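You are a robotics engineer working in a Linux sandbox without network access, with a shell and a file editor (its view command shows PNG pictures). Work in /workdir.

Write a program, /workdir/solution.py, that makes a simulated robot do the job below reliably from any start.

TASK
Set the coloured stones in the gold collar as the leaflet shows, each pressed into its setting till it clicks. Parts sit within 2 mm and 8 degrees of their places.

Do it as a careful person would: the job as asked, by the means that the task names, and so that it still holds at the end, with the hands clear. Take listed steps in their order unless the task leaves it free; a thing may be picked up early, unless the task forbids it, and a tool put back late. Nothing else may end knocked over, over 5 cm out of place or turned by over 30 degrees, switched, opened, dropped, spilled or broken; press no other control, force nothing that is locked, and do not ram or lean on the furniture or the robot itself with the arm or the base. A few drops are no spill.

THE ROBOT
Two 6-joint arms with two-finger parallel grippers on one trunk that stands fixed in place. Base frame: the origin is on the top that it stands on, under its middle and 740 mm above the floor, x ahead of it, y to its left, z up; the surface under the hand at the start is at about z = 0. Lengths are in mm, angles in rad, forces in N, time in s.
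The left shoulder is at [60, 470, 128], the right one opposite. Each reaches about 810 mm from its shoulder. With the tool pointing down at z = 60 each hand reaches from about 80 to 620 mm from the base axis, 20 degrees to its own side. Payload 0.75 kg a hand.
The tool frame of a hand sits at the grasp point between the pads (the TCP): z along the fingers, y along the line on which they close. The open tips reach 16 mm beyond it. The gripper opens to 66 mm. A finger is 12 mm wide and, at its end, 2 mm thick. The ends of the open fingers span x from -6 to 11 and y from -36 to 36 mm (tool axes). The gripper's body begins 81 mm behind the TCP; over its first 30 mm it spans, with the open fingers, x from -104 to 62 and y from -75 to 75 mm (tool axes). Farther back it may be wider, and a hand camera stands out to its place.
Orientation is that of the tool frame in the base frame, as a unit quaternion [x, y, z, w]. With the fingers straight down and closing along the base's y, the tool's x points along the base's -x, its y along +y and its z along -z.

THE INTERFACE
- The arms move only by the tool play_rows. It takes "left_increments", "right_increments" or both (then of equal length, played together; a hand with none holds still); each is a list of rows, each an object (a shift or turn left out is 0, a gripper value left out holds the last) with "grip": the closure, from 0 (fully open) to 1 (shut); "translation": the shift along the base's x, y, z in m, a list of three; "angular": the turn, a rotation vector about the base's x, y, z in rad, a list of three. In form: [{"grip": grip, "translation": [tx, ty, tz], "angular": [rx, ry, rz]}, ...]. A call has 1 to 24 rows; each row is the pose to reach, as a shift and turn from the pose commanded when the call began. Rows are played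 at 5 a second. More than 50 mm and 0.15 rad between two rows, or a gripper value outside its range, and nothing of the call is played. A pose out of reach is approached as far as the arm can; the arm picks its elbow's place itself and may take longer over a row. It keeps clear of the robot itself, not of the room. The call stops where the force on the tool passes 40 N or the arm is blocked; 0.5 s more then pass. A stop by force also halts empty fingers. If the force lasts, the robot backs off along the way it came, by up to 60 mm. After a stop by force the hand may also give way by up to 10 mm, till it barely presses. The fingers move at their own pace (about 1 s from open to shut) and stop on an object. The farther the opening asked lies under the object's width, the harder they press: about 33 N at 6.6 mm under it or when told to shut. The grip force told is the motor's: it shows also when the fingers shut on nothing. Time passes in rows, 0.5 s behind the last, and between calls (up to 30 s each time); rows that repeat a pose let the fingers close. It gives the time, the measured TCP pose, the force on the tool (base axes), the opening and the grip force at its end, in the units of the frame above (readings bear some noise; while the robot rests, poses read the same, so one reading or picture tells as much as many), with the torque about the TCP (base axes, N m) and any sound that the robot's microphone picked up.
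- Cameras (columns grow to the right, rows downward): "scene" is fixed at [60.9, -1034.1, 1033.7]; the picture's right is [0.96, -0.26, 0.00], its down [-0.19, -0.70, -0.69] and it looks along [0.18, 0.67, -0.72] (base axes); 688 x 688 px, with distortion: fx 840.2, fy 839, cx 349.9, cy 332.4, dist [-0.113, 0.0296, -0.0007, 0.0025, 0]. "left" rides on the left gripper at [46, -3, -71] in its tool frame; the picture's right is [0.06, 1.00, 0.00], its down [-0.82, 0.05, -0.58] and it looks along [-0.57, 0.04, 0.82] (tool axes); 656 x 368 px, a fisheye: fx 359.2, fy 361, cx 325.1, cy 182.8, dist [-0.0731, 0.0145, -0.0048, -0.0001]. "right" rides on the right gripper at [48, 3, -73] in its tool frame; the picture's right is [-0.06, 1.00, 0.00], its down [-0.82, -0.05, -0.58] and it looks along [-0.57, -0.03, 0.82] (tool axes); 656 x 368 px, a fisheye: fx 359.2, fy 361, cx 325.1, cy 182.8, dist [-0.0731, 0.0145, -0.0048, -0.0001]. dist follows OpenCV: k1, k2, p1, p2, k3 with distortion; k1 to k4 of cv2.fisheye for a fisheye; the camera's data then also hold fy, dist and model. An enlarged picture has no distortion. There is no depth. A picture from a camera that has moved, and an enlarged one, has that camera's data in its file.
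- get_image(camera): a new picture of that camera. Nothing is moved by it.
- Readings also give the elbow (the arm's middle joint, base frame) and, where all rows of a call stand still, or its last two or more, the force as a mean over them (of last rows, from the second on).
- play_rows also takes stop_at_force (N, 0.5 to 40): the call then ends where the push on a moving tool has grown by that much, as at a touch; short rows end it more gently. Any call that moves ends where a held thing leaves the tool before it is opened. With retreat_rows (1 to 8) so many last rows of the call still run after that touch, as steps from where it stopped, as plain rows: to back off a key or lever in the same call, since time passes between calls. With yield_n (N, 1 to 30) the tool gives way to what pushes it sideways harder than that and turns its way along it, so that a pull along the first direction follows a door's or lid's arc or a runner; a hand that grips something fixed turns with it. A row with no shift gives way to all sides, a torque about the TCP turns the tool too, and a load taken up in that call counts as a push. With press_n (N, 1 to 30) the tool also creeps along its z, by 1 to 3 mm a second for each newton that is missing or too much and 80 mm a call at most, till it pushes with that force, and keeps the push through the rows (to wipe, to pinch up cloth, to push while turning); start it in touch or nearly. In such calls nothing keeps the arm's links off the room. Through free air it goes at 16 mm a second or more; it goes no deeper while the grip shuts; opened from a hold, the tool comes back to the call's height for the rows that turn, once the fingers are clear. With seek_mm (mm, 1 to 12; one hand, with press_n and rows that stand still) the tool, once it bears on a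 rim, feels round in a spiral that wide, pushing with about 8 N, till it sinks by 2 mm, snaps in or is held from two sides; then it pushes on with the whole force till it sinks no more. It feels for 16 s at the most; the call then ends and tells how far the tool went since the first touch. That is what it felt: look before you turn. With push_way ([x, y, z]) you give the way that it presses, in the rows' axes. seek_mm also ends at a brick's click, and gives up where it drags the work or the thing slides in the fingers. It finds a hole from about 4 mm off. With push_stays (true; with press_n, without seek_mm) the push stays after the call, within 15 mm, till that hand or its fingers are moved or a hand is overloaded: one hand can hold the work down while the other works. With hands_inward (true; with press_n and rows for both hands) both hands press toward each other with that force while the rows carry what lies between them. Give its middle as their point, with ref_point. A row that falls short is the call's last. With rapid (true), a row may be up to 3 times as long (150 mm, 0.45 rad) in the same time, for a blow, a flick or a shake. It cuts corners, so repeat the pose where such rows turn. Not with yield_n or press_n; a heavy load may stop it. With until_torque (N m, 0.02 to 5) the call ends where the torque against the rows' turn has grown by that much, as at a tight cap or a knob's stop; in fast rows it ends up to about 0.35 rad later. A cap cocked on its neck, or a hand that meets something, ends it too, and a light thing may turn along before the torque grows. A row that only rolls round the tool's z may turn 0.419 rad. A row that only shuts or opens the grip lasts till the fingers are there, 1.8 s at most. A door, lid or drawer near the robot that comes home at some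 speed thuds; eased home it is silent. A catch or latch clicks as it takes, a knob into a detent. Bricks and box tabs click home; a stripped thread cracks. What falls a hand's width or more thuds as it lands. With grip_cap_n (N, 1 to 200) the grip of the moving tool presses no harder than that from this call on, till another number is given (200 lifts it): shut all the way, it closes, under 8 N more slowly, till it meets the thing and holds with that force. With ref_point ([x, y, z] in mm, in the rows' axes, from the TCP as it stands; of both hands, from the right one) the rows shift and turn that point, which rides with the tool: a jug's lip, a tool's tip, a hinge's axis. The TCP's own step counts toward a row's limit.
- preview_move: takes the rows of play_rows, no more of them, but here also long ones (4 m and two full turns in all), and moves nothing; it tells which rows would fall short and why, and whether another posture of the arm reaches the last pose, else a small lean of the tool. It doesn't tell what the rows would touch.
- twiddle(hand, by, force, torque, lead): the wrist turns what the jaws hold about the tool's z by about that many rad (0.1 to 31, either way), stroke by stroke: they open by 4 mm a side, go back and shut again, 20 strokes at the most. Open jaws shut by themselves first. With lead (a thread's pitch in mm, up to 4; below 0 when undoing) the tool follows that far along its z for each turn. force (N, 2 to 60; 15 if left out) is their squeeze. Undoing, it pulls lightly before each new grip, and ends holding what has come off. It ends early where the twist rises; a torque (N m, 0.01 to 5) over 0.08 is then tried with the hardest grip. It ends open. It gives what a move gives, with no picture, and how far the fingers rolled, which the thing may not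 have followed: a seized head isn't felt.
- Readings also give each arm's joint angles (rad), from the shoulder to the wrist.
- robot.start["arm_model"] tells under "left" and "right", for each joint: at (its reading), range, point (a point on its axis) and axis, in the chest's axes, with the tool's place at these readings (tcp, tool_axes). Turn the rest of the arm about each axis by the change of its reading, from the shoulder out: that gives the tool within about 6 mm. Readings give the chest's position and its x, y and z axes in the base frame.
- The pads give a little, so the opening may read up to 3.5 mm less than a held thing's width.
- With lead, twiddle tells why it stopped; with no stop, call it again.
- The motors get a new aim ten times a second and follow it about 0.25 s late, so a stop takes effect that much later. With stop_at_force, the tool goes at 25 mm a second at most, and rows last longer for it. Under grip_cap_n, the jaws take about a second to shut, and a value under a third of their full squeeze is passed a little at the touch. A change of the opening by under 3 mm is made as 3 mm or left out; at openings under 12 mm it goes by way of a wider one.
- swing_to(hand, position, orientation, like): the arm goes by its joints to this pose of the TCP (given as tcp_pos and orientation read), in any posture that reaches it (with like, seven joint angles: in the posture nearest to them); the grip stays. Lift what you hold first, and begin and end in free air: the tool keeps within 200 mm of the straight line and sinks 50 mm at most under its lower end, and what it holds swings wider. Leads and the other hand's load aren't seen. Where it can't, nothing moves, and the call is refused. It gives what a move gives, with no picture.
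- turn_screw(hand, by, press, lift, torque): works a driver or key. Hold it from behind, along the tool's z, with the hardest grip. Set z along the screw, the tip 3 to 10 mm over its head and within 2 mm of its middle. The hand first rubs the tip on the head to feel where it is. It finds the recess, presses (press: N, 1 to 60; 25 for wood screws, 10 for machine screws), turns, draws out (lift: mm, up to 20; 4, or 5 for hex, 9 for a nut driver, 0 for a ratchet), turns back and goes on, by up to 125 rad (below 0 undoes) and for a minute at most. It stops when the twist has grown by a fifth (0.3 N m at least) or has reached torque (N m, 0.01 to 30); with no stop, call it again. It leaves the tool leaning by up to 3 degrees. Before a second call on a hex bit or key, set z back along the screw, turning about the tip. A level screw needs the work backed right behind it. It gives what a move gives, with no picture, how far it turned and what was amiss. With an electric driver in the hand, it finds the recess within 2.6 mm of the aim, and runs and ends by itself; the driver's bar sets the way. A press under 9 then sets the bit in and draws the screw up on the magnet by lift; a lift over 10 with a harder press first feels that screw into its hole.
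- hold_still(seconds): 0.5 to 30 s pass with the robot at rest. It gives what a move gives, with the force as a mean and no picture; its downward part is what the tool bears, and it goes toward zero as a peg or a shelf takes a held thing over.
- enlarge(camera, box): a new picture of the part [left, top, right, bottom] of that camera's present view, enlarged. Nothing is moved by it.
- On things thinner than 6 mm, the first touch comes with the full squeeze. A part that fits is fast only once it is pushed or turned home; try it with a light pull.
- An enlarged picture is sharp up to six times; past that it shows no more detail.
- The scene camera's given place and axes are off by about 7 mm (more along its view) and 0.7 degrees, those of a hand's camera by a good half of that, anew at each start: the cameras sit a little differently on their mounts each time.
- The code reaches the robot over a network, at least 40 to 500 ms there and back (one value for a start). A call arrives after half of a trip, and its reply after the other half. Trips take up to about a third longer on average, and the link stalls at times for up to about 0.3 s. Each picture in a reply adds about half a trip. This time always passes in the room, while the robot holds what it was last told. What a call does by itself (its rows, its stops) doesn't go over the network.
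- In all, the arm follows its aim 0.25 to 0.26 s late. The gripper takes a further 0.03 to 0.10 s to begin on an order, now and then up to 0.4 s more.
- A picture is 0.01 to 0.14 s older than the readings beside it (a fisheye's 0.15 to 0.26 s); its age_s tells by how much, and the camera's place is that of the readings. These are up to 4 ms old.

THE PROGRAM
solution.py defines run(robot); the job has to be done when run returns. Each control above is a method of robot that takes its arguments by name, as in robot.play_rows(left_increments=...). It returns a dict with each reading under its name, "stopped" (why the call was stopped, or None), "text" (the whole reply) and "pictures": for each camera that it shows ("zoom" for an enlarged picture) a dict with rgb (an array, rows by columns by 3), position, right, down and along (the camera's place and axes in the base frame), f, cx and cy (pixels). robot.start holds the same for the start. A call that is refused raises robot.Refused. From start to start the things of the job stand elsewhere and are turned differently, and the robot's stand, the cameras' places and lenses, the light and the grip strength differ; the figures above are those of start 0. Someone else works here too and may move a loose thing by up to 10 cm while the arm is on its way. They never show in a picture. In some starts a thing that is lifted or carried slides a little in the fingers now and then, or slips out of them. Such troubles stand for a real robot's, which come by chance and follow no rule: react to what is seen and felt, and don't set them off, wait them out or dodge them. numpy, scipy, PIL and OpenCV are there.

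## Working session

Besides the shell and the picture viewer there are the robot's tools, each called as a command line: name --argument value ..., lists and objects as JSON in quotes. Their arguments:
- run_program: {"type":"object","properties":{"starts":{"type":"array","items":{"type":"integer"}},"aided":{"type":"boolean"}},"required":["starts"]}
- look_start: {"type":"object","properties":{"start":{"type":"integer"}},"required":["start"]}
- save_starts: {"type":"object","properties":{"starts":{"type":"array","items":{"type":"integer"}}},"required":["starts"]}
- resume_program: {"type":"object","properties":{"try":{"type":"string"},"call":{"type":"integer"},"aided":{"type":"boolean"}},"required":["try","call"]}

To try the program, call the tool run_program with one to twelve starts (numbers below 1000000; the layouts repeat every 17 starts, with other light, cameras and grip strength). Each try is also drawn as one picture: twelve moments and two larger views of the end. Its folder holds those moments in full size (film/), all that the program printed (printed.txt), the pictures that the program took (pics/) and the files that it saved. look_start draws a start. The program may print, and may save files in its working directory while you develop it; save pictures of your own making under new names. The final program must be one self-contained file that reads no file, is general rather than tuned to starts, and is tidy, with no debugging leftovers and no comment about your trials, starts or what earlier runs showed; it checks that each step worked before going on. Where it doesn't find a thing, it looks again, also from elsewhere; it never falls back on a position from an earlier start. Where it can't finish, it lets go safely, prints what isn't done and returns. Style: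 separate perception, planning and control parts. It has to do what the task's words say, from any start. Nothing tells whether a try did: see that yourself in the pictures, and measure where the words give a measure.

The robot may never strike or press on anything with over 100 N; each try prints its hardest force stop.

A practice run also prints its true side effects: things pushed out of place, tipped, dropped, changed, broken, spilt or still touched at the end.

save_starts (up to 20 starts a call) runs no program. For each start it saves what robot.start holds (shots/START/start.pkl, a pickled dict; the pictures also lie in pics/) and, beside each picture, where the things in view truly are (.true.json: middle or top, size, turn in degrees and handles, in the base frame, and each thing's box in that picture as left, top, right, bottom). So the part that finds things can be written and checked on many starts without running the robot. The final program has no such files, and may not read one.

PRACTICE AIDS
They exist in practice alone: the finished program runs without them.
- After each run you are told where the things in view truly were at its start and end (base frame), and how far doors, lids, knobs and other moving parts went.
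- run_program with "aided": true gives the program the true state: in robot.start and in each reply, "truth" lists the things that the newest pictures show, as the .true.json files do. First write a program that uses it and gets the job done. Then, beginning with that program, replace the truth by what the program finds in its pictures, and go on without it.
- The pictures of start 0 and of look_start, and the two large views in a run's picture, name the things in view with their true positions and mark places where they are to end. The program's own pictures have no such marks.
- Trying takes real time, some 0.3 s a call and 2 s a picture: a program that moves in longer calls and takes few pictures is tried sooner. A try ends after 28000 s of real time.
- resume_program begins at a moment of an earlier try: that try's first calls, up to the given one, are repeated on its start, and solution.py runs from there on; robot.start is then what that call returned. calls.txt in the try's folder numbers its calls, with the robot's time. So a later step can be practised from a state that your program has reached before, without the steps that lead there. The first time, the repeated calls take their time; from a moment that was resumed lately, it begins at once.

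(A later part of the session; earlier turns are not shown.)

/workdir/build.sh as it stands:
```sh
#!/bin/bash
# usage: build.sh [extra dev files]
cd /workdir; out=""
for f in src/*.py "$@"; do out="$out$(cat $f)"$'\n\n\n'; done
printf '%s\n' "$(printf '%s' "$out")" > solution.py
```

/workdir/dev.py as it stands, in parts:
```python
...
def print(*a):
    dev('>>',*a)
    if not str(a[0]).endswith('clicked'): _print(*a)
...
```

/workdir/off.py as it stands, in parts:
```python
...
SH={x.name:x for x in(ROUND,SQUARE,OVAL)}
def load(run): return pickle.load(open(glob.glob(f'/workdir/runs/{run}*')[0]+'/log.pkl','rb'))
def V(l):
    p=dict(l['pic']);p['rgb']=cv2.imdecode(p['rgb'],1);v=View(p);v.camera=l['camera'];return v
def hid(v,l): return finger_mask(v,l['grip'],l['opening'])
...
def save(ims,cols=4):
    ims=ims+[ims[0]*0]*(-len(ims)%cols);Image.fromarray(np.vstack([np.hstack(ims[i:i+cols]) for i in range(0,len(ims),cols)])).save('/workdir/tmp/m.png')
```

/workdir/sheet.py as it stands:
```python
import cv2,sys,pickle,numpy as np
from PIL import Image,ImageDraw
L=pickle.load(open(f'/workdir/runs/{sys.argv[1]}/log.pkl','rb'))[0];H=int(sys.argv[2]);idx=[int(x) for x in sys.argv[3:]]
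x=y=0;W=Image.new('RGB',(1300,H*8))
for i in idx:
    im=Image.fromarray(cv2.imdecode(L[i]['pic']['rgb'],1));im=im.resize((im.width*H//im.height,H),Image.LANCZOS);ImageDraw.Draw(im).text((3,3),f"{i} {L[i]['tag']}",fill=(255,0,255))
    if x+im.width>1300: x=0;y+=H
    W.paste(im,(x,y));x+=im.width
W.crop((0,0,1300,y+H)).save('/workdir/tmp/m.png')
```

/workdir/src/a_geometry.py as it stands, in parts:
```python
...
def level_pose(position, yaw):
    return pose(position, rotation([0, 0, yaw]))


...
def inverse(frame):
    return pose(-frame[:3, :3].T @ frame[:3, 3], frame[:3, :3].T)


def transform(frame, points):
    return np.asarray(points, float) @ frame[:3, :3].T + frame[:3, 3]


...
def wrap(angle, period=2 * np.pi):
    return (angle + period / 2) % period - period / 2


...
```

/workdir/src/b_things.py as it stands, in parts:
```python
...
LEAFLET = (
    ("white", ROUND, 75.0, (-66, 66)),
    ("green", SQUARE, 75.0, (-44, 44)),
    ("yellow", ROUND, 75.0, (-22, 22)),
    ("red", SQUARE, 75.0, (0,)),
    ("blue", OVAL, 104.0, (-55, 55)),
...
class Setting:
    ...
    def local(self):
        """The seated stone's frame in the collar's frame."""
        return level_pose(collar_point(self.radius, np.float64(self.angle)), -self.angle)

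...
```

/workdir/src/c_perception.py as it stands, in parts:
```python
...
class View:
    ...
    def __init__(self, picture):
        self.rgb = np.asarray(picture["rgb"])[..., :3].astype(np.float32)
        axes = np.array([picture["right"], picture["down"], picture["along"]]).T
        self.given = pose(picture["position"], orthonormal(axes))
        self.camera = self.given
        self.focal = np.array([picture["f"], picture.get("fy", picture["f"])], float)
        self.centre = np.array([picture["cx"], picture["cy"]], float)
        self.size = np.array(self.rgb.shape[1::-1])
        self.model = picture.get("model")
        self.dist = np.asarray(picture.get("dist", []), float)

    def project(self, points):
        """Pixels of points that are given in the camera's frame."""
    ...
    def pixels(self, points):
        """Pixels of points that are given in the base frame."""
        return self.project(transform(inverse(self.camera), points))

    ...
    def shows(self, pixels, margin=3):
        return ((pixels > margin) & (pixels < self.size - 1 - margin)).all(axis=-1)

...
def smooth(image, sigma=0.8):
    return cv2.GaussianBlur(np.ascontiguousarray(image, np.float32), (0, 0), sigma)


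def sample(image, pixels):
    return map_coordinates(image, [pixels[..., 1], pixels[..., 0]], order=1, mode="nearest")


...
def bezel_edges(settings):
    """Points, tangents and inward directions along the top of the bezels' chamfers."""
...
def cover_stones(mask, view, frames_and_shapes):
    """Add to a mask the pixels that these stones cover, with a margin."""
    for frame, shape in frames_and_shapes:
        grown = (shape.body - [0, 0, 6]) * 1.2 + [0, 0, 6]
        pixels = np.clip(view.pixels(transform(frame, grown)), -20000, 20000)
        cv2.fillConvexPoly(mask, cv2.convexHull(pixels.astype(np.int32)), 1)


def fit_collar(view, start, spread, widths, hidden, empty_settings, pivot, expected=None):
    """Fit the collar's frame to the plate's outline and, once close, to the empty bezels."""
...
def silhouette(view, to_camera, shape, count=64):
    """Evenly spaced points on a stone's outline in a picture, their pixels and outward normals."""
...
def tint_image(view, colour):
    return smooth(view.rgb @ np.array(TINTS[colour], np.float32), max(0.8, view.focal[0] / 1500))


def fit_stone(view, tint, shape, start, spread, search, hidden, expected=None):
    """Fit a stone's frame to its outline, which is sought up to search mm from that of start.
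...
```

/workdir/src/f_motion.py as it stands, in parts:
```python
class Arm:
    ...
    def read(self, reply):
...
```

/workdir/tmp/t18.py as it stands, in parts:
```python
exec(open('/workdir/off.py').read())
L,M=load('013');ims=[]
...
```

```bash
cd /workdir; cp -r src bak/src_02; for r in runs/016*; do echo == $r; tail -1 $r/dev.txt; grep -c "move off" $r/dev.txt; grep "move off" $r/dev.txt | head -12;  grep -E "BIAS|lowered.*insert|  load |>> " $r/dev.txt | grep -v clicked| cut -c1-110; done
```

```text
== runs/016_start1
real 1063 cpu 29
16
  move off [ 3.55 -1.89  0.05 -0.75 -0.58  0.09] carry
  move off [-0.87  1.7  -4.52  0.26  0.88  0.35] calibrate
  move off [ 0.35 -0.21  5.57 -0.    0.44  0.01] carry
  move off [-0.42  5.03 -2.26  0.89  0.34  0.11] put_down
  move off [ 2.03 -3.98  3.33 -1.15 -0.49  0.17] rise
  move off [ 0.38 -3.91  3.33 -1.06 -0.07  0.39] rise
  move off [-0.19 -3.33  2.46 -0.5   0.14 -0.12] rise
  move off [ 3.14 -5.34  1.71  0.24 -0.34 -0.05] park
  move off [ 1.32  3.23 -2.15  0.57  0.12  0.34] carry
  move off [ 2.93 -2.61  2.02  0.02 -0.34 -0.17] park
  move off [ 3.34 -2.27  1.39 -0.38 -0.44 -0.01] pick
  move off [-0.42  4.1   1.72  0.44  0.13  0.03] park
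  load [-1.31 -0.1   0.43] [-0.01  0.   -0.11] 34 0.85
  lowered 11.3 [-0.1  -0.43  2.24] 4.7 insert
  BIAS round [0.79 0.37 1.37]
  load [ 0.02 -0.04  0.56] [0.01 0.   0.2 ] 25 0.68
  lowered 10.5 [1.83 1.11 2.27] 6.6 insert
  BIAS round [ 1.51 -0.4   1.85]
  load [-1.01 -0.04  0.53] [ 0.    0.   -0.34] 36 1.0
  lowered 12.7 [ 0.7  -0.82  1.24] 6.4 insert
  BIAS square [0.96 0.28 0.86]
  load [-0.33 -0.06  0.39] [ 0.   -0.    0.03] 40 1.0
  lowered 10.6 [ 0.74 -0.53  2.61] 6.9 insert
  BIAS square [ 0.13 -1.41  2.08]
  load [-0.29 -0.03  0.65] [0.   0.   0.01] 36 1.0
  lowered 9.2 [ 0.98 -0.51  1.87] 6.2 insert
  BIAS round [ 0.97 -0.    1.54]
  load [ 0.11 -0.04  0.53] [0.  0.  0.1] 36 1.0
  lowered 11.0 [1.82 0.24 1.49] 5.6 insert
  BIAS round [ 1.14 -0.14  1.33]
  load [ 0.01 -0.06  0.1 ] [ 0.   -0.    0.22] 32 0.97
  lowered 10.2 [ 1.54 -0.46  2.01] 7.0 insert
  BIAS square [ 1.07 -0.46  2.07]
  load [-1.36 -0.08  0.78] [-0.   -0.02  0.27] 34 0.87
  lowered 9.9 [-0.03 -0.44  2.93] 8.9 insert
  BIAS oval [0.55 0.52 2.23]
  load [-0.06 -0.02  0.42] [ 0.01 -0.02  0.54] 36 0.92
  lowered 10.9 [1.79 1.02 2.23] 12.2 insert
  BIAS oval [ 1.22 -0.27  2.11]
  load [-0.33 -0.11  0.72] [ 0.   -0.02 -0.18] 39 0.93
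  lowered 12.0 [ 0.22 -0.59  1.93] 9.7 insert
  BIAS oval [0.71 0.3  1.66]
  load [-0.51 -0.12  0.74] [-0.   -0.02 -0.57] 36 0.95
  lowered 9.8 [1.14 0.2  1.76] 6.1 insert
  BIAS oval [ 0.83 -0.29  1.84]
  load [-1.63 -0.09  0.59] [-0.   -0.01  0.46] 39 0.95
  lowered 10.6 [ 0.83 -0.11  1.94] 10.1 insert
  BIAS oval [0.58 0.49 1.9 ]
  load [-0.59 -0.09  0.1 ] [-0.01 -0.01  0.12] 42 0.95
  lowered 11.7 [1.31 0.15 1.64] 6.8 insert
  BIAS oval [ 0.76 -0.18  1.84]
== runs/016_start12
real 992 cpu 36
23
  move off [-3.49  1.49 -2.7   0.63  0.64  0.12] rise
  move off [ 0.96 -4.03  1.87 -1.25 -0.36  0.08] carry
  move off [ 0.46 -2.84 -3.62 -0.76 -0.1   0.06] rise
  move off [-2.11  0.3  -7.25  0.22  1.82  0.01] calibrate
  move off [ 1.83 -2.94 -3.55 -1.61 -0.1   0.31] pick
  move off [ 3.97 -0.78  1.11  0.66 -0.38 -0.03] pick
  move off [ 3.11  2.47  2.29  0.61 -0.26  0.25] park
  move off [ 1.42  0.37  3.84 -0.01 -0.62 -0.1 ] survey
  move off [ 5.33  0.95  0.66  0.61 -1.66  0.14] survey
  move off [ 2.56  2.56 -2.11  0.9  -0.69  0.01] survey
  move off [ 3.54 -1.44  3.61 -0.97 -0.1   0.02] pick
  move off [ 1.22 -3.87  1.36 -1.33  0.28  0.09] pick
  load [-0.57 -0.08  0.29] [-0.    0.   -0.03] 31 0.79
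  lowered 10.9 [-0.25  0.44  3.06] 11.5 insert
>> white round stone at -66 degrees: the stone met the bezel's rim
  load [-0.15  0.03  0.43] [-0.    0.01  0.03] 32 0.82
  lowered 10.9 [ 0.39 -0.47  1.88] 10.4 insert
  BIAS round [0.44 0.39 1.86]
  load [-1.06 -0.02  0.32] [0.   0.   0.06] 28 0.65
  lowered 10.7 [0.34 0.54 1.92] 8.1 insert
  BIAS round [ 1.08 -0.27  1.63]
  load [ 0.68 -0.07  0.29] [-0.    0.    0.04] 37 1.0
  lowered 10.3 [ 0.72 -0.24  1.42] 8.7 insert
  BIAS square [0.71 0.03 1.18]
  load [-0.86 -0.11  0.48] [0.01 0.01 0.  ] 43 1.0
  lowered 9.8 [0.72 0.31 1.26] 6.3 insert
  BIAS square [ 1.05 -0.36  1.  ]
  load [-0.14 -0.09  0.06] [ 0.    0.   -0.01] 37 1.0
  lowered 9.7 [ 1.21 -0.06  3.46] 10.9 insert
>> yellow round stone at -22 degrees: the stone met the bezel's rim
  load [-0.16  0.03 -1.63] [ 0.01 -0.   -0.09] 40 1.0
  lowered 10.0 [0.66 0.09 1.86] 9.4 insert
  BIAS round [ 0.63 -0.05  1.65]
>> yellow round stone at +22 degrees: the stone is not where it was
>> yellow round stone at +22 degrees: no such stone was found
  load [-1.28 -0.05  0.49] [0.01 0.01 0.42] 45 1.0
  lowered 10.4 [0.55 0.03 2.01] 8.3 insert
  BIAS round [ 0.62 -0.19  1.76]
  load [-1.33 -0.1   0.54] [0.01 0.01 0.24] 41 1.0
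  lowered 10.7 [ 0.97 -0.23  1.6 ] 5.8 insert
  BIAS square [ 0.68 -0.42  1.34]
  load [-0.61 -0.05  0.06] [-0.01  0.    0.63] 44 0.96
  lowered 10.8 [ 0.22 -0.35  1.61] 8.5 insert
  BIAS oval [0.42 0.49 1.66]
  load [0.06 0.02 0.39] [-0.01 -0.   -0.11] 41 0.93
  lowered 10.4 [0.58 0.34 1.73] 7.7 insert
  BIAS oval [ 0.98 -0.48  1.67]
  load [-1.52 -0.05  0.58] [0.02 0.06 6.77] 43 0.96
  lowered 9.8 [ 0.76 -0.27  1.91] 10.9 insert
  BIAS oval [0.35 0.11 1.82]
  load [-1.31 -0.13 -0.14] [-0.   -0.   -0.35] 41 0.91
  lowered 9.9 [0.55 0.19 1.94] 7.6 insert
  BIAS oval [ 0.69 -0.29  1.76]
  load [-0.82  0.06  0.17] [-0.   -0.02 -0.45] 42 1.0
  lowered 10.2 [ 0.78 -0.09  1.99] 8.3 insert
  BIAS oval [ 0.43 -0.08  1.94]
  load [-1.24  0.02  0.57] [-0.01 -0.01 -0.73] 41 0.98
  lowered 9.8 [0.68 0.37 1.9 ] 8.3 insert
  BIAS oval [ 0.44 -0.25  1.91]
```

View /workdir/runs/016_start12/film.png

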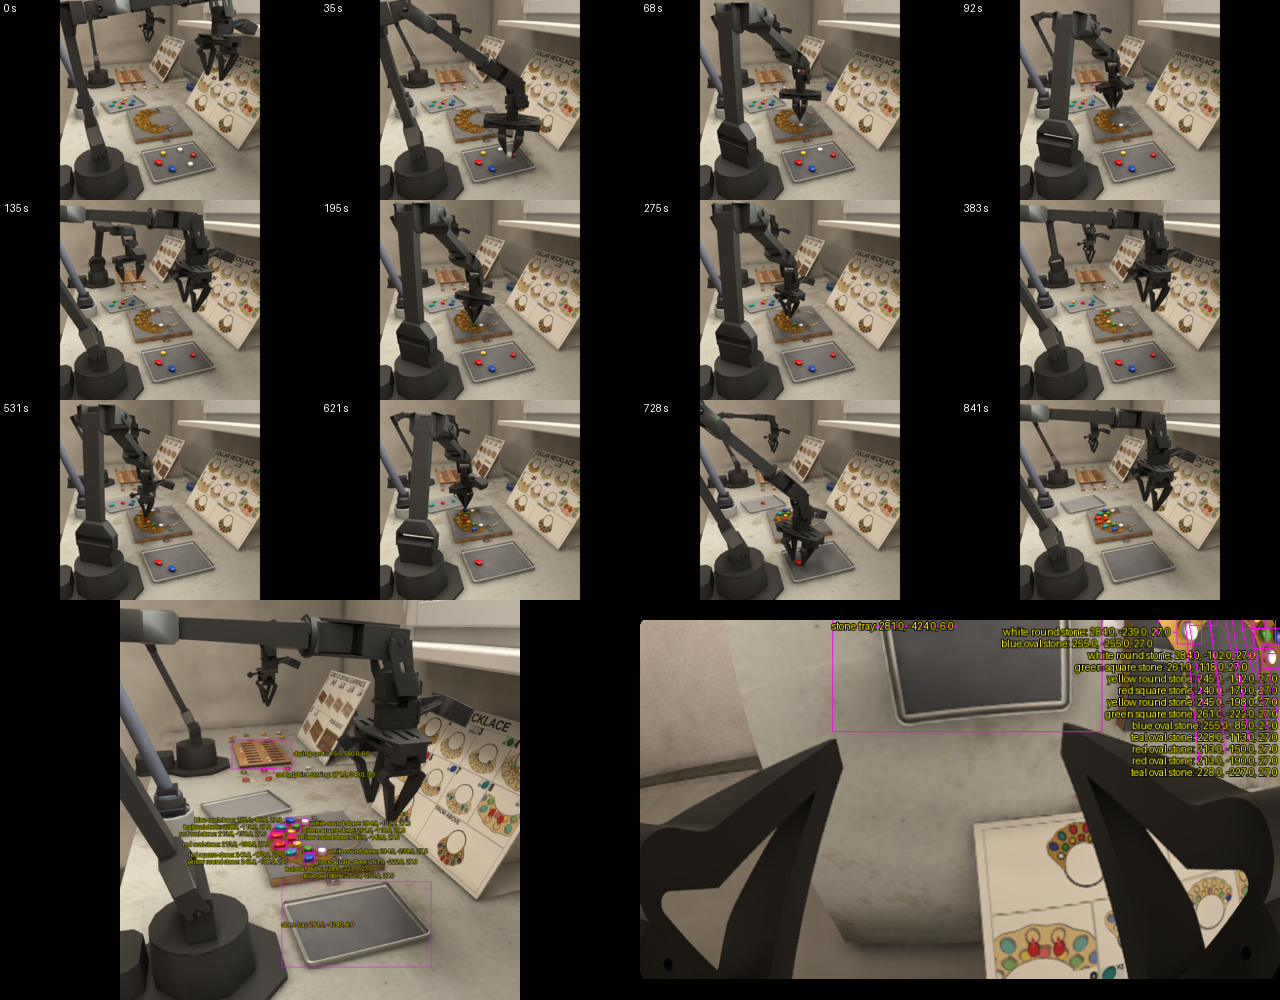

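```bash
cd /workdir && ./build.sh && cat > tmp/t19.py <<'E'
exec(open('/workdir/off.py').read())
L,M=load('016_start12')
S=[Setting(c,sh,r,np.radians(a)) for c,sh,r,an in LEAFLET for a in an];ims=[]
PE=plate_edges
for i,l in enumerate(L):
    if l['tag'] not in('insert','_lg'): continue
    v=V(l);h=hid(v,l);k=l['filled'].index(False) if l['tag']=='insert' else sum(l['filled'])-1;st=S[k];C=l['collar']
    F=l['grip']@l['load'][2];cover_stones(h,v,[(C@x.local,x.shape) for x,f in zip(S,l['filled']) if f]+[(F,st.shape)])
    E=[x for x,f in zip(S,l['filled']) if not f];a=([2,2,2,.01,.01,.01],)
    plate_edges=PE
    f0=fit_collar(v,C,*a,(12,8,4,3,2),h,E,st.local[:3,3]).frame
    f1=fit_collar(v,f0,*a,(4,3,2),h,[],st.local[:3,3]).frame
    plate_edges=lambda:[x[:0] for x in PE()]
    f2=fit_collar(v,f0,*a,(4,3,2),h,E,st.local[:3,3]).frame if E else f0
    g=fit_stone(v,tint_image(v,st.colour),st.shape,F,[2,2,2,.004,.004,.1],1.5,hid(v,l))
    T=lambda f:transform(inverse(f0@st.local),f[:3,3])
    print(i,l['tag'][:3],k,'plate',T(f1@st.local),'bezel',T(f2@st.local),'stone fisheye-zoom',transform(inverse(F),g.frame[:3,3])*[-1,1,-1]*[-1,1,-1],round(g.share,2))
    if l['tag']=='_lg' and k in(2,4,7):
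        im=cv2.resize(v.rgb.astype(np.uint8),None,fx=4,fy=4,interpolation=cv2.INTER_CUBIC)
        for P,c in((transform(f0,bezel_edges(S)[0]),(0,255,255)),(transform(f0,PE()[0]),(255,0,255)),(transform(F,silhouette(v,inverse(v.camera)@F,st.shape)[0]),(255,255,255))):
            for p in v.pixels(P): cv2.circle(im,tuple(np.round(p*4+1.5).astype(int)),1,c,-1)
        ims.append(im[200:1000,700:2000])
save(ims[:2],1)
E
python tmp/t19.py
```

```text
8 ins 0 plate [ 0.07 -0.03  0.21] bezel [ 0.04  0.03 -0.16] stone fisheye-zoom [-0.3  -0.21  0.22] 0.69
10 ins 0 plate [ 0.08 -0.05  0.24] bezel [-0.02  0.03 -0.05] stone fisheye-zoom [-0.27 -0.22  0.14] 0.69
11 _lg 0 plate [ 0.09 -0.05  0.04] bezel [ 0.04  0.08 -0.3 ] stone fisheye-zoom [-0.36 -0.15  0.34] 0.28
15 ins 1 plate [0.12 0.07 0.32] bezel [ 0.14 -0.15 -0.41] stone fisheye-zoom [-0.26 -0.21  0.09] 0.83
16 _lg 1 plate [ 0.05  0.07 -0.1 ] bezel [ 0.1  -0.15 -0.36] stone fisheye-zoom [-0.38 -0.2   0.64] 0.38
25 ins 2 plate [0.15 0.07 0.24] bezel [ 0.05  0.03 -0.14] stone fisheye-zoom [-0.3  -0.03 -0.23] 0.39
26 _lg 2 plate [ 0.07 -0.04  0.04] bezel [ 0.04  0.04 -0.16] stone fisheye-zoom [ 0.94 -0.58  0.55] 0.34
30 ins 3 plate [0.09 0.05 0.1 ] bezel [-0.   -0.04 -0.13] stone fisheye-zoom [ 0.15 -0.15 -1.09] 0.81
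31 _lg 3 plate [-0.01  0.1  -0.04] bezel [-0.02 -0.02 -0.07] stone fisheye-zoom [ 1.05 -0.35  0.36] 0.38
35 ins 4 plate [0.1  0.21 0.18] bezel [-0.08 -0.02 -0.02] stone fisheye-zoom [-0.19 -0.25 -0.22] 0.43
37 ins 4 plate [0.11 0.23 0.18] bezel [-0.06 -0.03 -0.02] stone fisheye-zoom [-0.19 -0.16 -0.3 ] 0.42
38 _lg 4 plate [0.05 0.11 0.08] bezel [-0.07 -0.02  0.04] stone fisheye-zoom [0.85 0.44 0.51] 0.19
94 ins 5 plate [ 0.13 -0.1   0.1 ] bezel [-0.03  0.    0.05] stone fisheye-zoom [-0.05 -0.2  -0.56] 0.53
95 _lg 5 plate [ 0.04 -0.22  0.05] bezel [-0.04  0.02  0.1 ] stone fisheye-zoom [ 0.17 -0.26  0.08] 0.07
99 ins 6 plate [0.05 0.01 0.05] bezel [-0.1  -0.02  0.15] stone fisheye-zoom [-0.24 -0.2  -0.11] 0.33
100 _lg 6 plate [0.05 0.   0.02] bezel [-0.07 -0.02  0.15] stone fisheye-zoom [ 1.08 -0.41  0.7 ] 0.29
104 ins 7 plate [-0.01 -0.01  0.14] bezel [-0.05  0.11 -0.34] stone fisheye-zoom [-0.03 -0.19 -0.48] 0.65
105 _lg 7 plate [-0.02  0.03  0.16] bezel [-0.04 -0.05  0.12] stone fisheye-zoom [-0.39 -0.33  0.11] 0.37
109 ins 8 plate [-0.01  0.06  0.  ] bezel [-0.03 -0.05  0.01] stone fisheye-zoom [ 0.05 -0.22 -0.56] 0.8
110 _lg 8 plate [-0.    0.01  0.02] bezel [-0.11  0.    0.04] stone fisheye-zoom [ 0.06 -0.23 -0.61] 0.4
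114 ins 9 plate [-0.01  0.07  0.09] bezel [-0.12 -0.02  0.06] stone fisheye-zoom [ 0.17 -0.21 -1.19] 0.84
115 _lg 9 plate [-0.01  0.11  0.07] bezel [-0.19 -0.07  0.19] stone fisheye-zoom [-0.44  0.22  0.13] 0.44
119 ins 10 plate [-0.    0.04  0.03] bezel [-0.08 -0.03  0.04] stone fisheye-zoom [ 0.01 -0.32 -0.53] 0.75
120 _lg 10 plate [ 0.    0.05 -0.02] bezel [ 0.33 -0.44 -0.45] stone fisheye-zoom [-1.28 -0.06  1.18] 0.64
126 ins 11 plate [-0.    0.05  0.08] bezel [-0.21 -0.    0.  ] stone fisheye-zoom [-0.16 -0.01 -0.27] 0.51
127 _lg 11 plate [-0.    0.01  0.02] bezel [-0.36 -0.32  0.57] stone fisheye-zoom [-0.99 -0.07  0.59] 0.37
131 ins 12 plate [0.   0.   0.03] bezel [-0.12  0.    0.13] stone fisheye-zoom [-0.18 -0.03 -0.07] 0.5
132 _lg 12 plate [ 0.   -0.    0.01] bezel [0. 0. 0.] stone fisheye-zoom [ 0.07 -0.33 -0.02] 0.27
```

View /workdir/tmp/m.png

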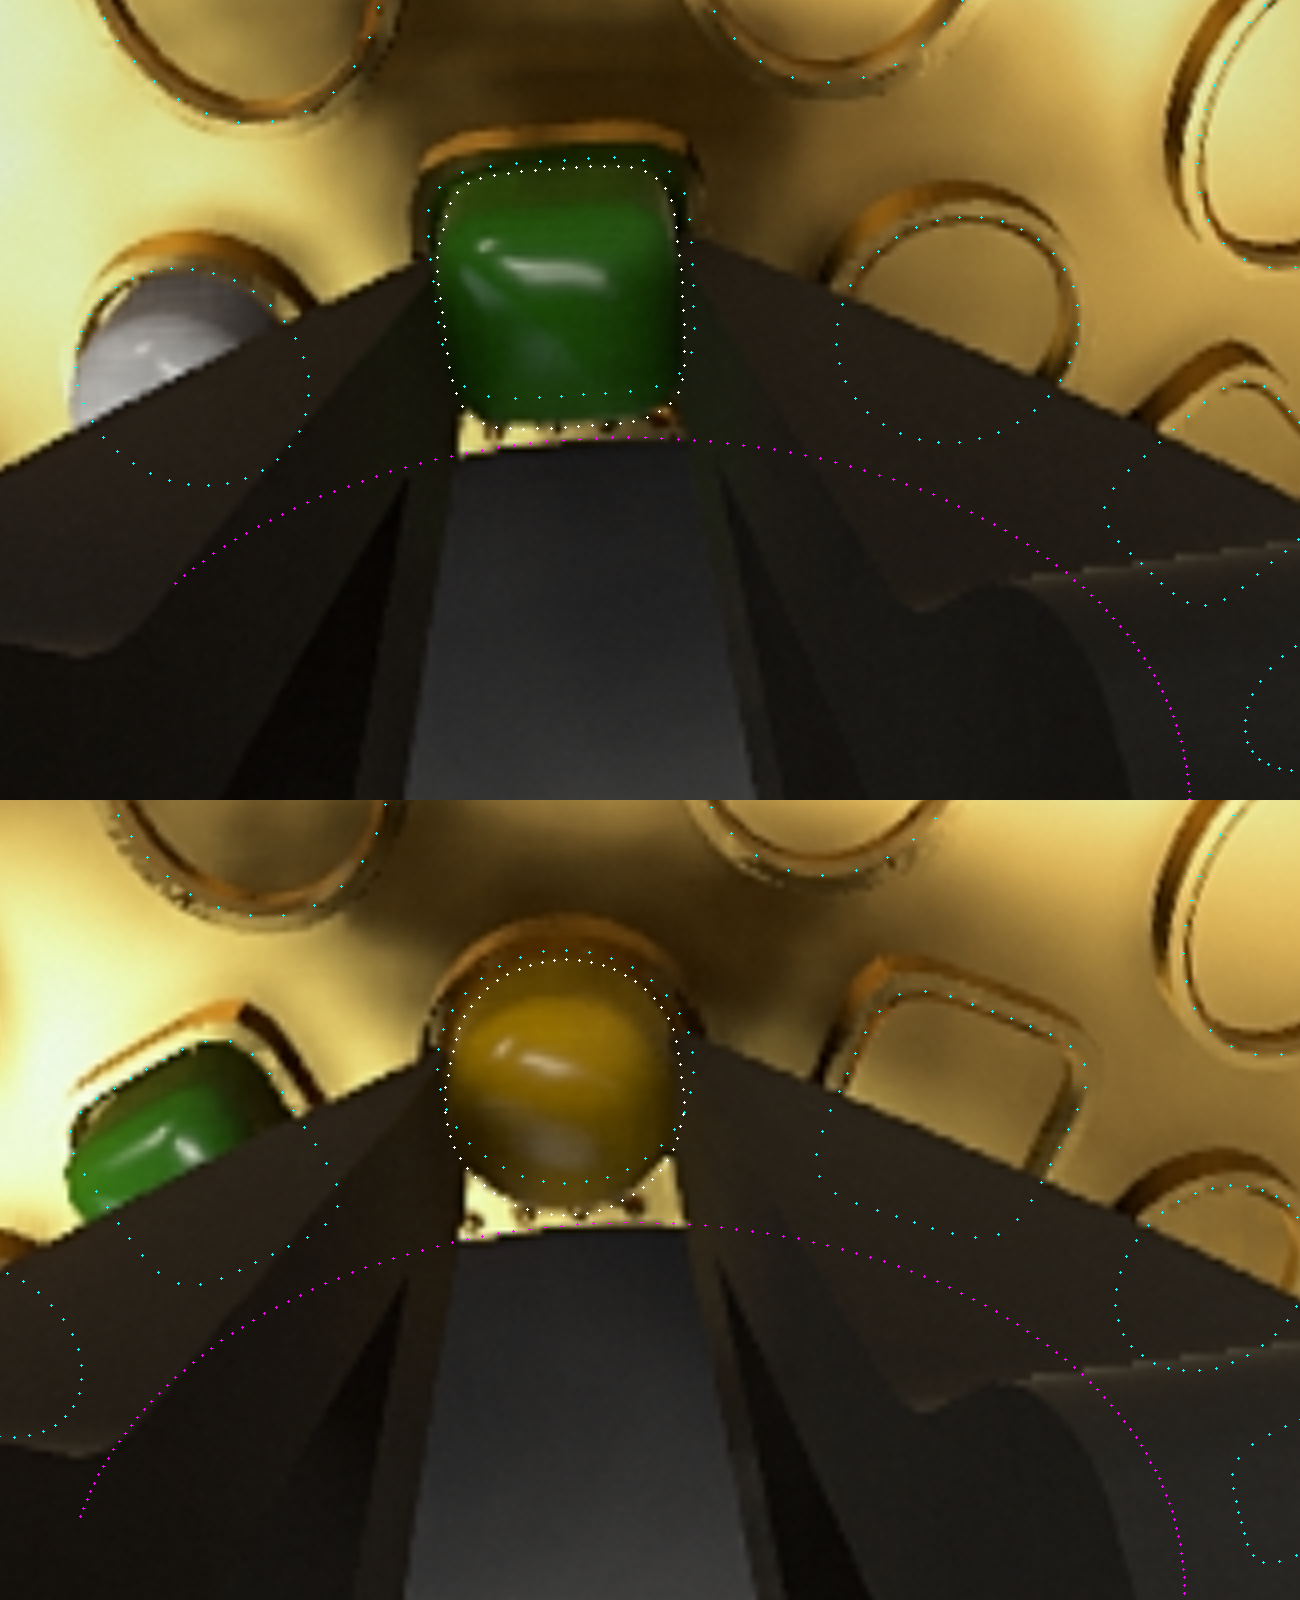

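```bash
cd /workdir && cat > tmp/t20.py <<'E'
exec(open('/workdir/off.py').read())
for run in('016_start12','016_start1/','013'):
  L,M=pickle.load(open(glob.glob(f'/workdir/runs/{run}*'.replace('/*',''))[0]+'/log.pkl','rb'));n=0
  for i,(a,b) in enumerate(zip(L,L[1:])):
    if a['tag']==b['tag']=='survey' and a['pic'].get('model')=='fisheye' and not b['pic'].get('model') and n<6:
        A,B=V(a),V(b);n+=1
        u,w=np.meshgrid(np.arange(B.size[0]),np.arange(B.size[1]))
        rays=np.stack([(u-B.centre[0])/B.focal[0],(w-B.centre[1])/B.focal[1],u*0+1],-1)@(A.given[:3,:3].T@B.given[:3,:3]).T
        px=A.project(rays).astype(np.float32);ga=np.log(A.rgb.mean(2)+20);k=B.focal[0]/A.focal[0];gb=smooth(np.log(B.rgb.mean(2)+20),.7*k)
        ok=A.shows(px,6)
        def f(x): 
            r=cv2.remap(ga,px[...,0]+np.float32(x[0]),px[...,1]+np.float32(x[1]),cv2.INTER_CUBIC)-gb
            r=r-smooth(r*ok,12*k)/(smooth(ok,12*k)+1e-6);return np.abs(r[ok]).mean()
        from scipy.optimize import minimize
        r=minimize(f,[0,0],method='Nelder-Mead',options=dict(initial_simplex=[[0,0],[-.7,0],[0,-.7]],xatol=.03))
        print(run,i,a['side'],r.x,px[B.size[1]//2,B.size[0]//2],B.centre,B.size,round(k,1),np.abs(A.given[:3,3]-B.given[:3,3]).max().round(2))
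E
python tmp/t20.py
```

```text
016_start12 3 right [-1.17 -0.38] [335.23 158.79] [285.1 428.4] [656 656] 4.2 0.0
016_start12 20 left [-0.5  -0.57] [199.93  66.31] [735.9 705.9] [656 656] 3.0 0.0
016_start12 40 left [-0.06 -0.35] [423.28 183.51] [-216.   323.9] [656 656] 5.4 0.0
016_start12 44 right [-0.47 -0.77] [303.34 247.35] [453.7 -41. ] [656 656] 5.7 0.0
016_start12 47 right [-0.48 -0.75] [346.17 110.  ] [280.8 490.1] [656 656] 2.2 0.0
016_start12 50 left [-0.95 -0.77] [248.17 247.87] [604.5  95.3] [656 656] 3.5 0.0
016_start1/ 3 right [-0.86 -0.32] [333.87 133.01] [294.4 516.4] [656 656] 3.8 0.1
016_start1/ 19 left [-0.63 -0.73] [287.09 257.17] [538.4 -82. ] [656 656] 5.4 0.0
016_start1/ 57 right [-0.4  -0.65] [327.15 144.28] [317.3 530. ] [656 656] 5.2 0.1
016_start1/ 59 right [-1.26 -0.02] [375.88 270.91] [  47.1 -156.4] [656 656] 5.4 0.0
016_start1/ 62 left [-0.94 -0.69] [188.56 259.29] [1006.3  -50.1] [656 656] 4.6 0.1
016_start1/ 64 left [-0.65 -0.85] [289.44 193.16] [499.6 278.2] [656 656] 4.8 0.1
013 3 right [-0.74 -0.65] [222.26 226.65] [830.6 114.7] [656 656] 4.7 0.1
013 8 right [-0.66 -0.4 ] [203.82 122.65] [765.4 543.8] [656 656] 3.4 0.1
013 14 right [-0.63 -0.41] [200.97 123.02] [770.9 540.2] [656 656] 3.4 0.0
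013 20 right [-0.63 -0.39] [204.95 122.68] [762.4 544.3] [656 656] 3.4 0.0
013 26 right [-0.86 -0.46] [202.74 122.63] [768.2 543.4] [656 656] 3.4 0.0
013 32 right [-0.79 -0.26] [203.83 122.7 ] [765.4 543.8] [656 656] 3.4 0.0
```

```bash
cd /workdir && sed -i 's/self.centre = np.array(\[picture\["cx"\], picture\["cy"\]\], float)/self.centre = np.array([picture["cx"], picture["cy"]], float) - 0.5/' src/c_perception.py && ./build.sh && awk '/\[38\]/,/\[93\]/' runs/016_start12/dev.txt | grep -v "rec white.*None" | cut -c1-140 | head -90; python sheet.py 016_start12 260 39 40 41 42 43 44 45 46 47 50 51
```

```text
 [38] call 204 right _lg ('green square stone', [261.0, -222.0, 27.0], 135.0, 0)
  BIAS round [ 0.63 -0.05  1.65]
  lined [-0.12 -0.69  0.  ] call 209
  lowered 7.7 [ 0.27  0.52 13.98] 11.5 press_home
    push 14 34.9 False
   TEXT 212 ['heard: snap']
    push 16 33.8 True
    push 9 33.8 True
>> yellow round stone at -22 degrees: clicked
  move off [ 3.11  2.47  2.29  0.61 -0.26  0.25] park
 [39] call 219 left sight_stone ('red oval stone', [173.0, 70.0, 10.0], 14.0, 0)
>> yellow round stone at +22 degrees: the stone is not where it was
  move off [ 1.42  0.37  3.84 -0.01 -0.62 -0.1 ] survey
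 [40] call 222 left survey 
 [41] call 223 left survey 
  rec red [193. 255.  10.] None
 [42] call 224 left survey 
  rec teal [229.  60.  10.] ('oval', array([233.2,  58.4,   0.3]), 87, 0.05)
  rec teal [119.  29.  10.] ('oval', array([119.6,  28.1,   2.6]), 26, 0.0)
 [43] call 225 left survey 
 [44] call 229 right survey 
 [45] call 230 right survey 
  rec red [ 334. -445.   10.] ('square', array([ 345.4, -445.4,   -2.7]), 45, 0.0)
  rec red [ 221. -450.   10.] ('oval', array([ 225.2, -450.4,    1. ]), 125, 0.02)
  rec blue [ 251. -488.   10.] ('oval', array([ 256. , -489. ,    0.2]), 103, 0.0)
 [46] call 231 right survey 
 [47] call 234 right survey 
 [48] call 235 right survey 
  rec red [ 335. -445.   10.] ('square', array([ 338.7, -445.5,   -1.3]), 45, 0.0)
  rec red [ 221. -450.   10.] ('oval', array([ 221. , -450.3,    3.4]), 127, 0.09)
  rec blue [ 251. -488.   10.] ('oval', array([ 251.7, -489.1,    0.8]), 103, 0.02)
 [49] call 236 right survey 
 [50] call 240 left survey 
 [51] call 241 left survey 
  rec red [173.  48.  10.] ('oval', array([176.9,  46.2,   2.2]), 105, 0.05)
  rec yellow [123.  72.  10.] None
  rec teal [228.  63.  10.] ('oval', array([237.3,  60.4,  -1.8]), 89, 0.03)
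  rec blue [212.  17.  10.] ('oval', array([217.3,  15.1,   1.3]), -13, 0.02)
 [52] call 244 left survey 
 [53] call 245 left survey 
 [54] call 249 right survey 
 [55] call 250 right survey 
 [56] call 253 right survey 
 [57] call 254 right survey 
 [58] call 255 right survey 
 [59] call 258 right survey 
 [60] call 259 right survey 
  rec teal [115.  32.  10.] ('oval', array([117.3,  36. ,   0.5]), 27, 0.02)
 [61] call 260 right survey 
 [62] call 263 right survey 
 [63] call 264 right survey 
 [64] call 265 right survey 
  move off [ 5.33  0.95  0.66  0.61 -1.66  0.14] survey
 [65] call 269 right survey 
 [66] call 270 right survey 
  rec blue [ 251. -488.   10.] ('oval', array([ 256.5, -485.7,    0.1]), 102, 0.0)
 [67] call 271 right survey 
  move off [ 2.56  2.56 -2.11  0.9  -0.69  0.01] survey
 [68] call 274 right survey 
 [69] call 275 right survey 
  rec blue [ 251. -488.   10.] ('oval', array([ 251.8, -486.1,    1.2]), 102, 0.03)
 [70] call 276 right survey 
 [71] call 280 left survey 
 [72] call 281 left survey 
  rec red [260. 248.  10.] None
  rec red [257. 331.  10.] None
  rec red [193. 256.  10.] None
 [73] call 282 left survey 
 [74] call 285 left survey 
 [75] call 286 left survey 
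  rec red [264. 246.  10.] None
  rec red [262. 330.  10.] None
 [76] call 287 left survey 
  rec green [400. 252.  10.] None
 [77] call 288 left survey 
 [78] call 292 right survey 
 [79] call 293 right survey 
  rec red [ 334. -445.   10.] ('square', array([ 341.2, -444.5,   -1.6]), 45, 0.0)
  rec red [ 221. -450.   10.] ('oval', array([ 223. , -449.7,    1.2]), 125, 0.0)
  rec blue [ 251. -488.   10.] ('oval', array([ 253.2, -488.2,    1.2]), 103, 0.0)
 [80] call 297 left survey 
 [81] call 298 left survey 
  rec red [174.  44.  10.] ('oval', array([174. ,  43.8,   4.9]), 104, 0.06)
  rec teal [230.  59.  10.] ('oval', array([231.1,  58.3,   1.6]), 87, 0.0)
  rec blue [213.  13.  10.] ('oval', array([213.3,  13. ,   4.2]), -14, 0.02)
  rec white [129.  66.  10.] ('round', array([129. ,  65.7,   3.1]), 0, 0.14)
 [82] call 299 left survey 
>> yellow round stone at +22 degrees: no such stone was found
 [83] call 303 right survey 
 [84] call 304 right survey 
```

View /workdir/tmp/m.png

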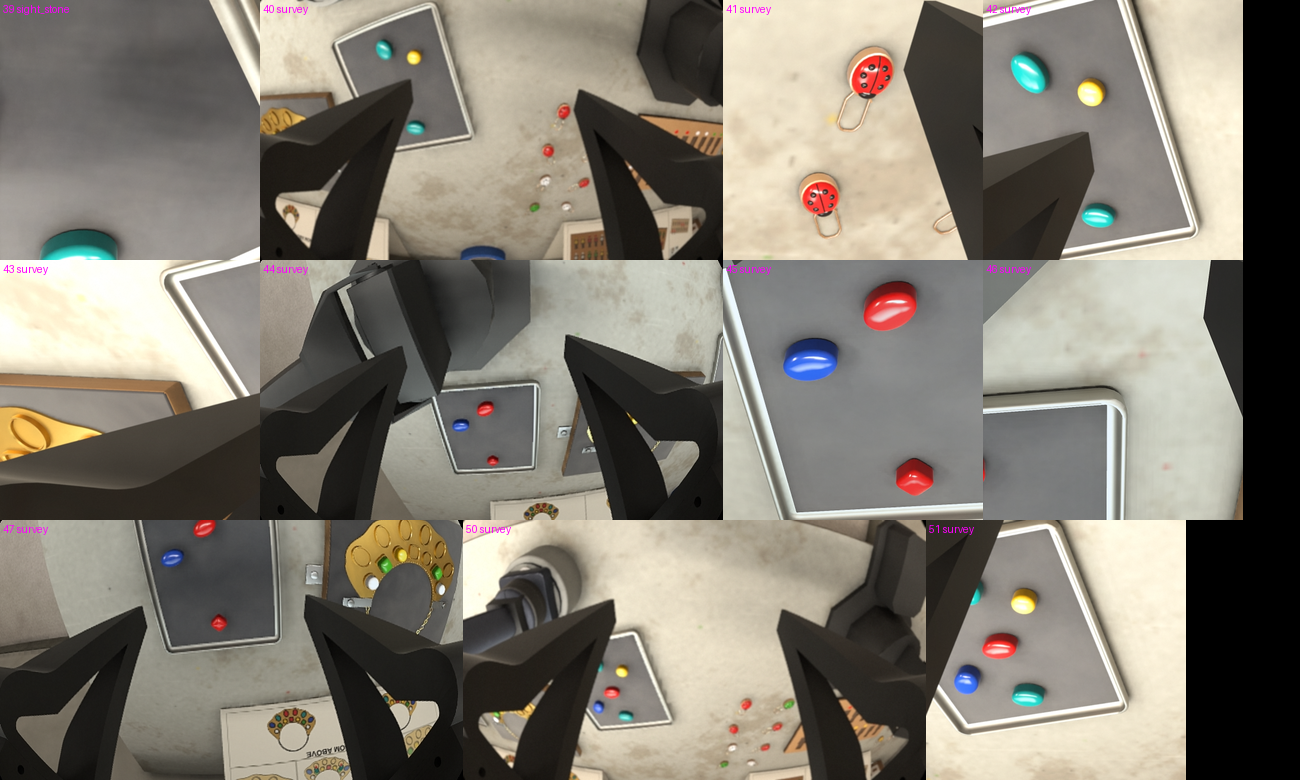

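```bash
cd /workdir && cat >> off.py <<'E'
def load(run): return pickle.load(open([g for g in sorted(glob.glob(f'/workdir/runs/{run}*'),key=len)][0]+'/log.pkl','rb'))
def world_shift(L):
    """estimated world minus true world, from seated stones at the end"""
    T=[t for t in L[-1]['truth'] if t['name'].endswith('stone') and t['centre'][2]==27]
    S=[Setting(c,sh,r,np.radians(a)) for c,sh,r,an in LEAFLET for a in an];d=[]
    for l in L[::-1][:30]:
      for t in l['truth']:
        if t['name'].endswith('stone') and t['centre'][2]==27:
            c=[(l['collar']@s.local)[:3,3]+[0,0,6]-t['centre'] for s in S if t['name']==f'{s.colour} {s.shape.name} stone']
            d.append(min(c,key=np.linalg.norm))
    return np.median(d,axis=0)
E
cat > tmp/t21.py <<'E'
exec(open('/workdir/off.py').read())
out={};ims=[]
for run in sys.argv[1:]:
  L,M=load(run);sh=world_shift(L)
  for i,l in enumerate(L):
    if l['tag'] not in('survey','sight_stone'): continue
    v=V(l)
    if v.model: continue
    h=hid(v,l)
    for t in l['truth']:
        w=t['name'].split()
        if w[-1]!='stone' or t['centre'][2]>25: continue
        p=np.array(t['centre'])+sh;px=v.pixels(p[None])
        if not v.shows(px,70)[0] or sample(h,px)[0]: continue
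        tint=tint_image(v,w[0]);F=[fit_stone(v,tint,SH[w[1]],level_pose(p-[dx,dy,6],np.radians(t['yaw']+90)),[9,9,9,.004,.004,.3],3,h) for dx in(-5,0,5) for dy in(-5,0,5)]
        f=max(F,key=lambda f:f.matched)
        if f.matched<52: continue
        _,o,_=silhouette(v,inverse(v.camera)@f.frame,SH[w[1]]);c=o.mean(0);P=np.vstack([c+(o-c)*k for k in(.3,.5,.65,.8,.88)])
        hsv=cv2.cvtColor(smooth(v.rgb)/255,cv2.COLOR_RGB2HSV);q=P.round().astype(int).clip(0,655);H,S,Vv=hsv[q[:,1],q[:,0]].T
        top=S>=np.percentile(S,60);hue=np.degrees(np.angle(np.exp(1j*np.radians(H[top])).sum()))%360
        out.setdefault(w[0],[]).append([*np.percentile(S,[25,50,80]),wrap(hue,360) if w[0]=='red' else hue,np.median(Vv)])
for k,x in out.items(): print(k,len(x));print(np.percentile(x,[0,10,50,90,100],axis=0).T)
E
python tmp/t21.py 016_start12 016_start1
```

```text
white 12
[[  0.     0.     0.04   0.05   0.06]
 [  0.     0.     0.05   0.06   0.08]
 [  0.04   0.05   0.06   0.08   0.08]
 [ 40.8   41.63 192.27 201.89 204.65]
 [  0.73   0.78   0.87   1.     1.  ]]
yellow 18
[[ 0.22  0.26  0.74  0.88  0.92]
 [ 0.41  0.57  0.83  0.95  0.97]
 [ 0.74  0.79  0.97  1.    1.  ]
 [42.28 43.56 47.14 49.2  52.53]
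 [ 0.62  0.76  0.87  1.    1.  ]]
red 35
[[0.36 0.51 0.73 0.8  0.85]
 [0.66 0.69 0.8  0.85 0.88]
 [0.77 0.79 0.84 0.9  0.94]
 [0.39 0.5  0.99 1.44 1.75]
 [0.57 0.69 0.82 0.99 1.  ]]
blue 25
[[  0.51   0.52   0.64   0.72   0.73]
 [  0.64   0.68   0.72   0.76   0.78]
 [  0.71   0.73   0.78   0.8    0.83]
 [221.67 222.4  223.66 224.44 225.31]
 [  0.41   0.61   0.8    0.97   1.  ]]
green 15
[[  0.54   0.63   0.67   0.73   0.74]
 [  0.68   0.71   0.74   0.77   0.78]
 [  0.76   0.78   0.8    0.81   0.83]
 [102.43 103.38 104.77 107.27 108.16]
 [  0.43   0.44   0.5    0.63   0.94]]
teal 23
[[  0.49   0.53   0.65   0.75   0.78]
 [  0.63   0.66   0.73   0.82   0.83]
 [  0.75   0.79   0.85   0.9    0.91]
 [175.16 175.58 177.57 180.19 180.38]
 [  0.36   0.39   0.54   0.92   0.95]]
```

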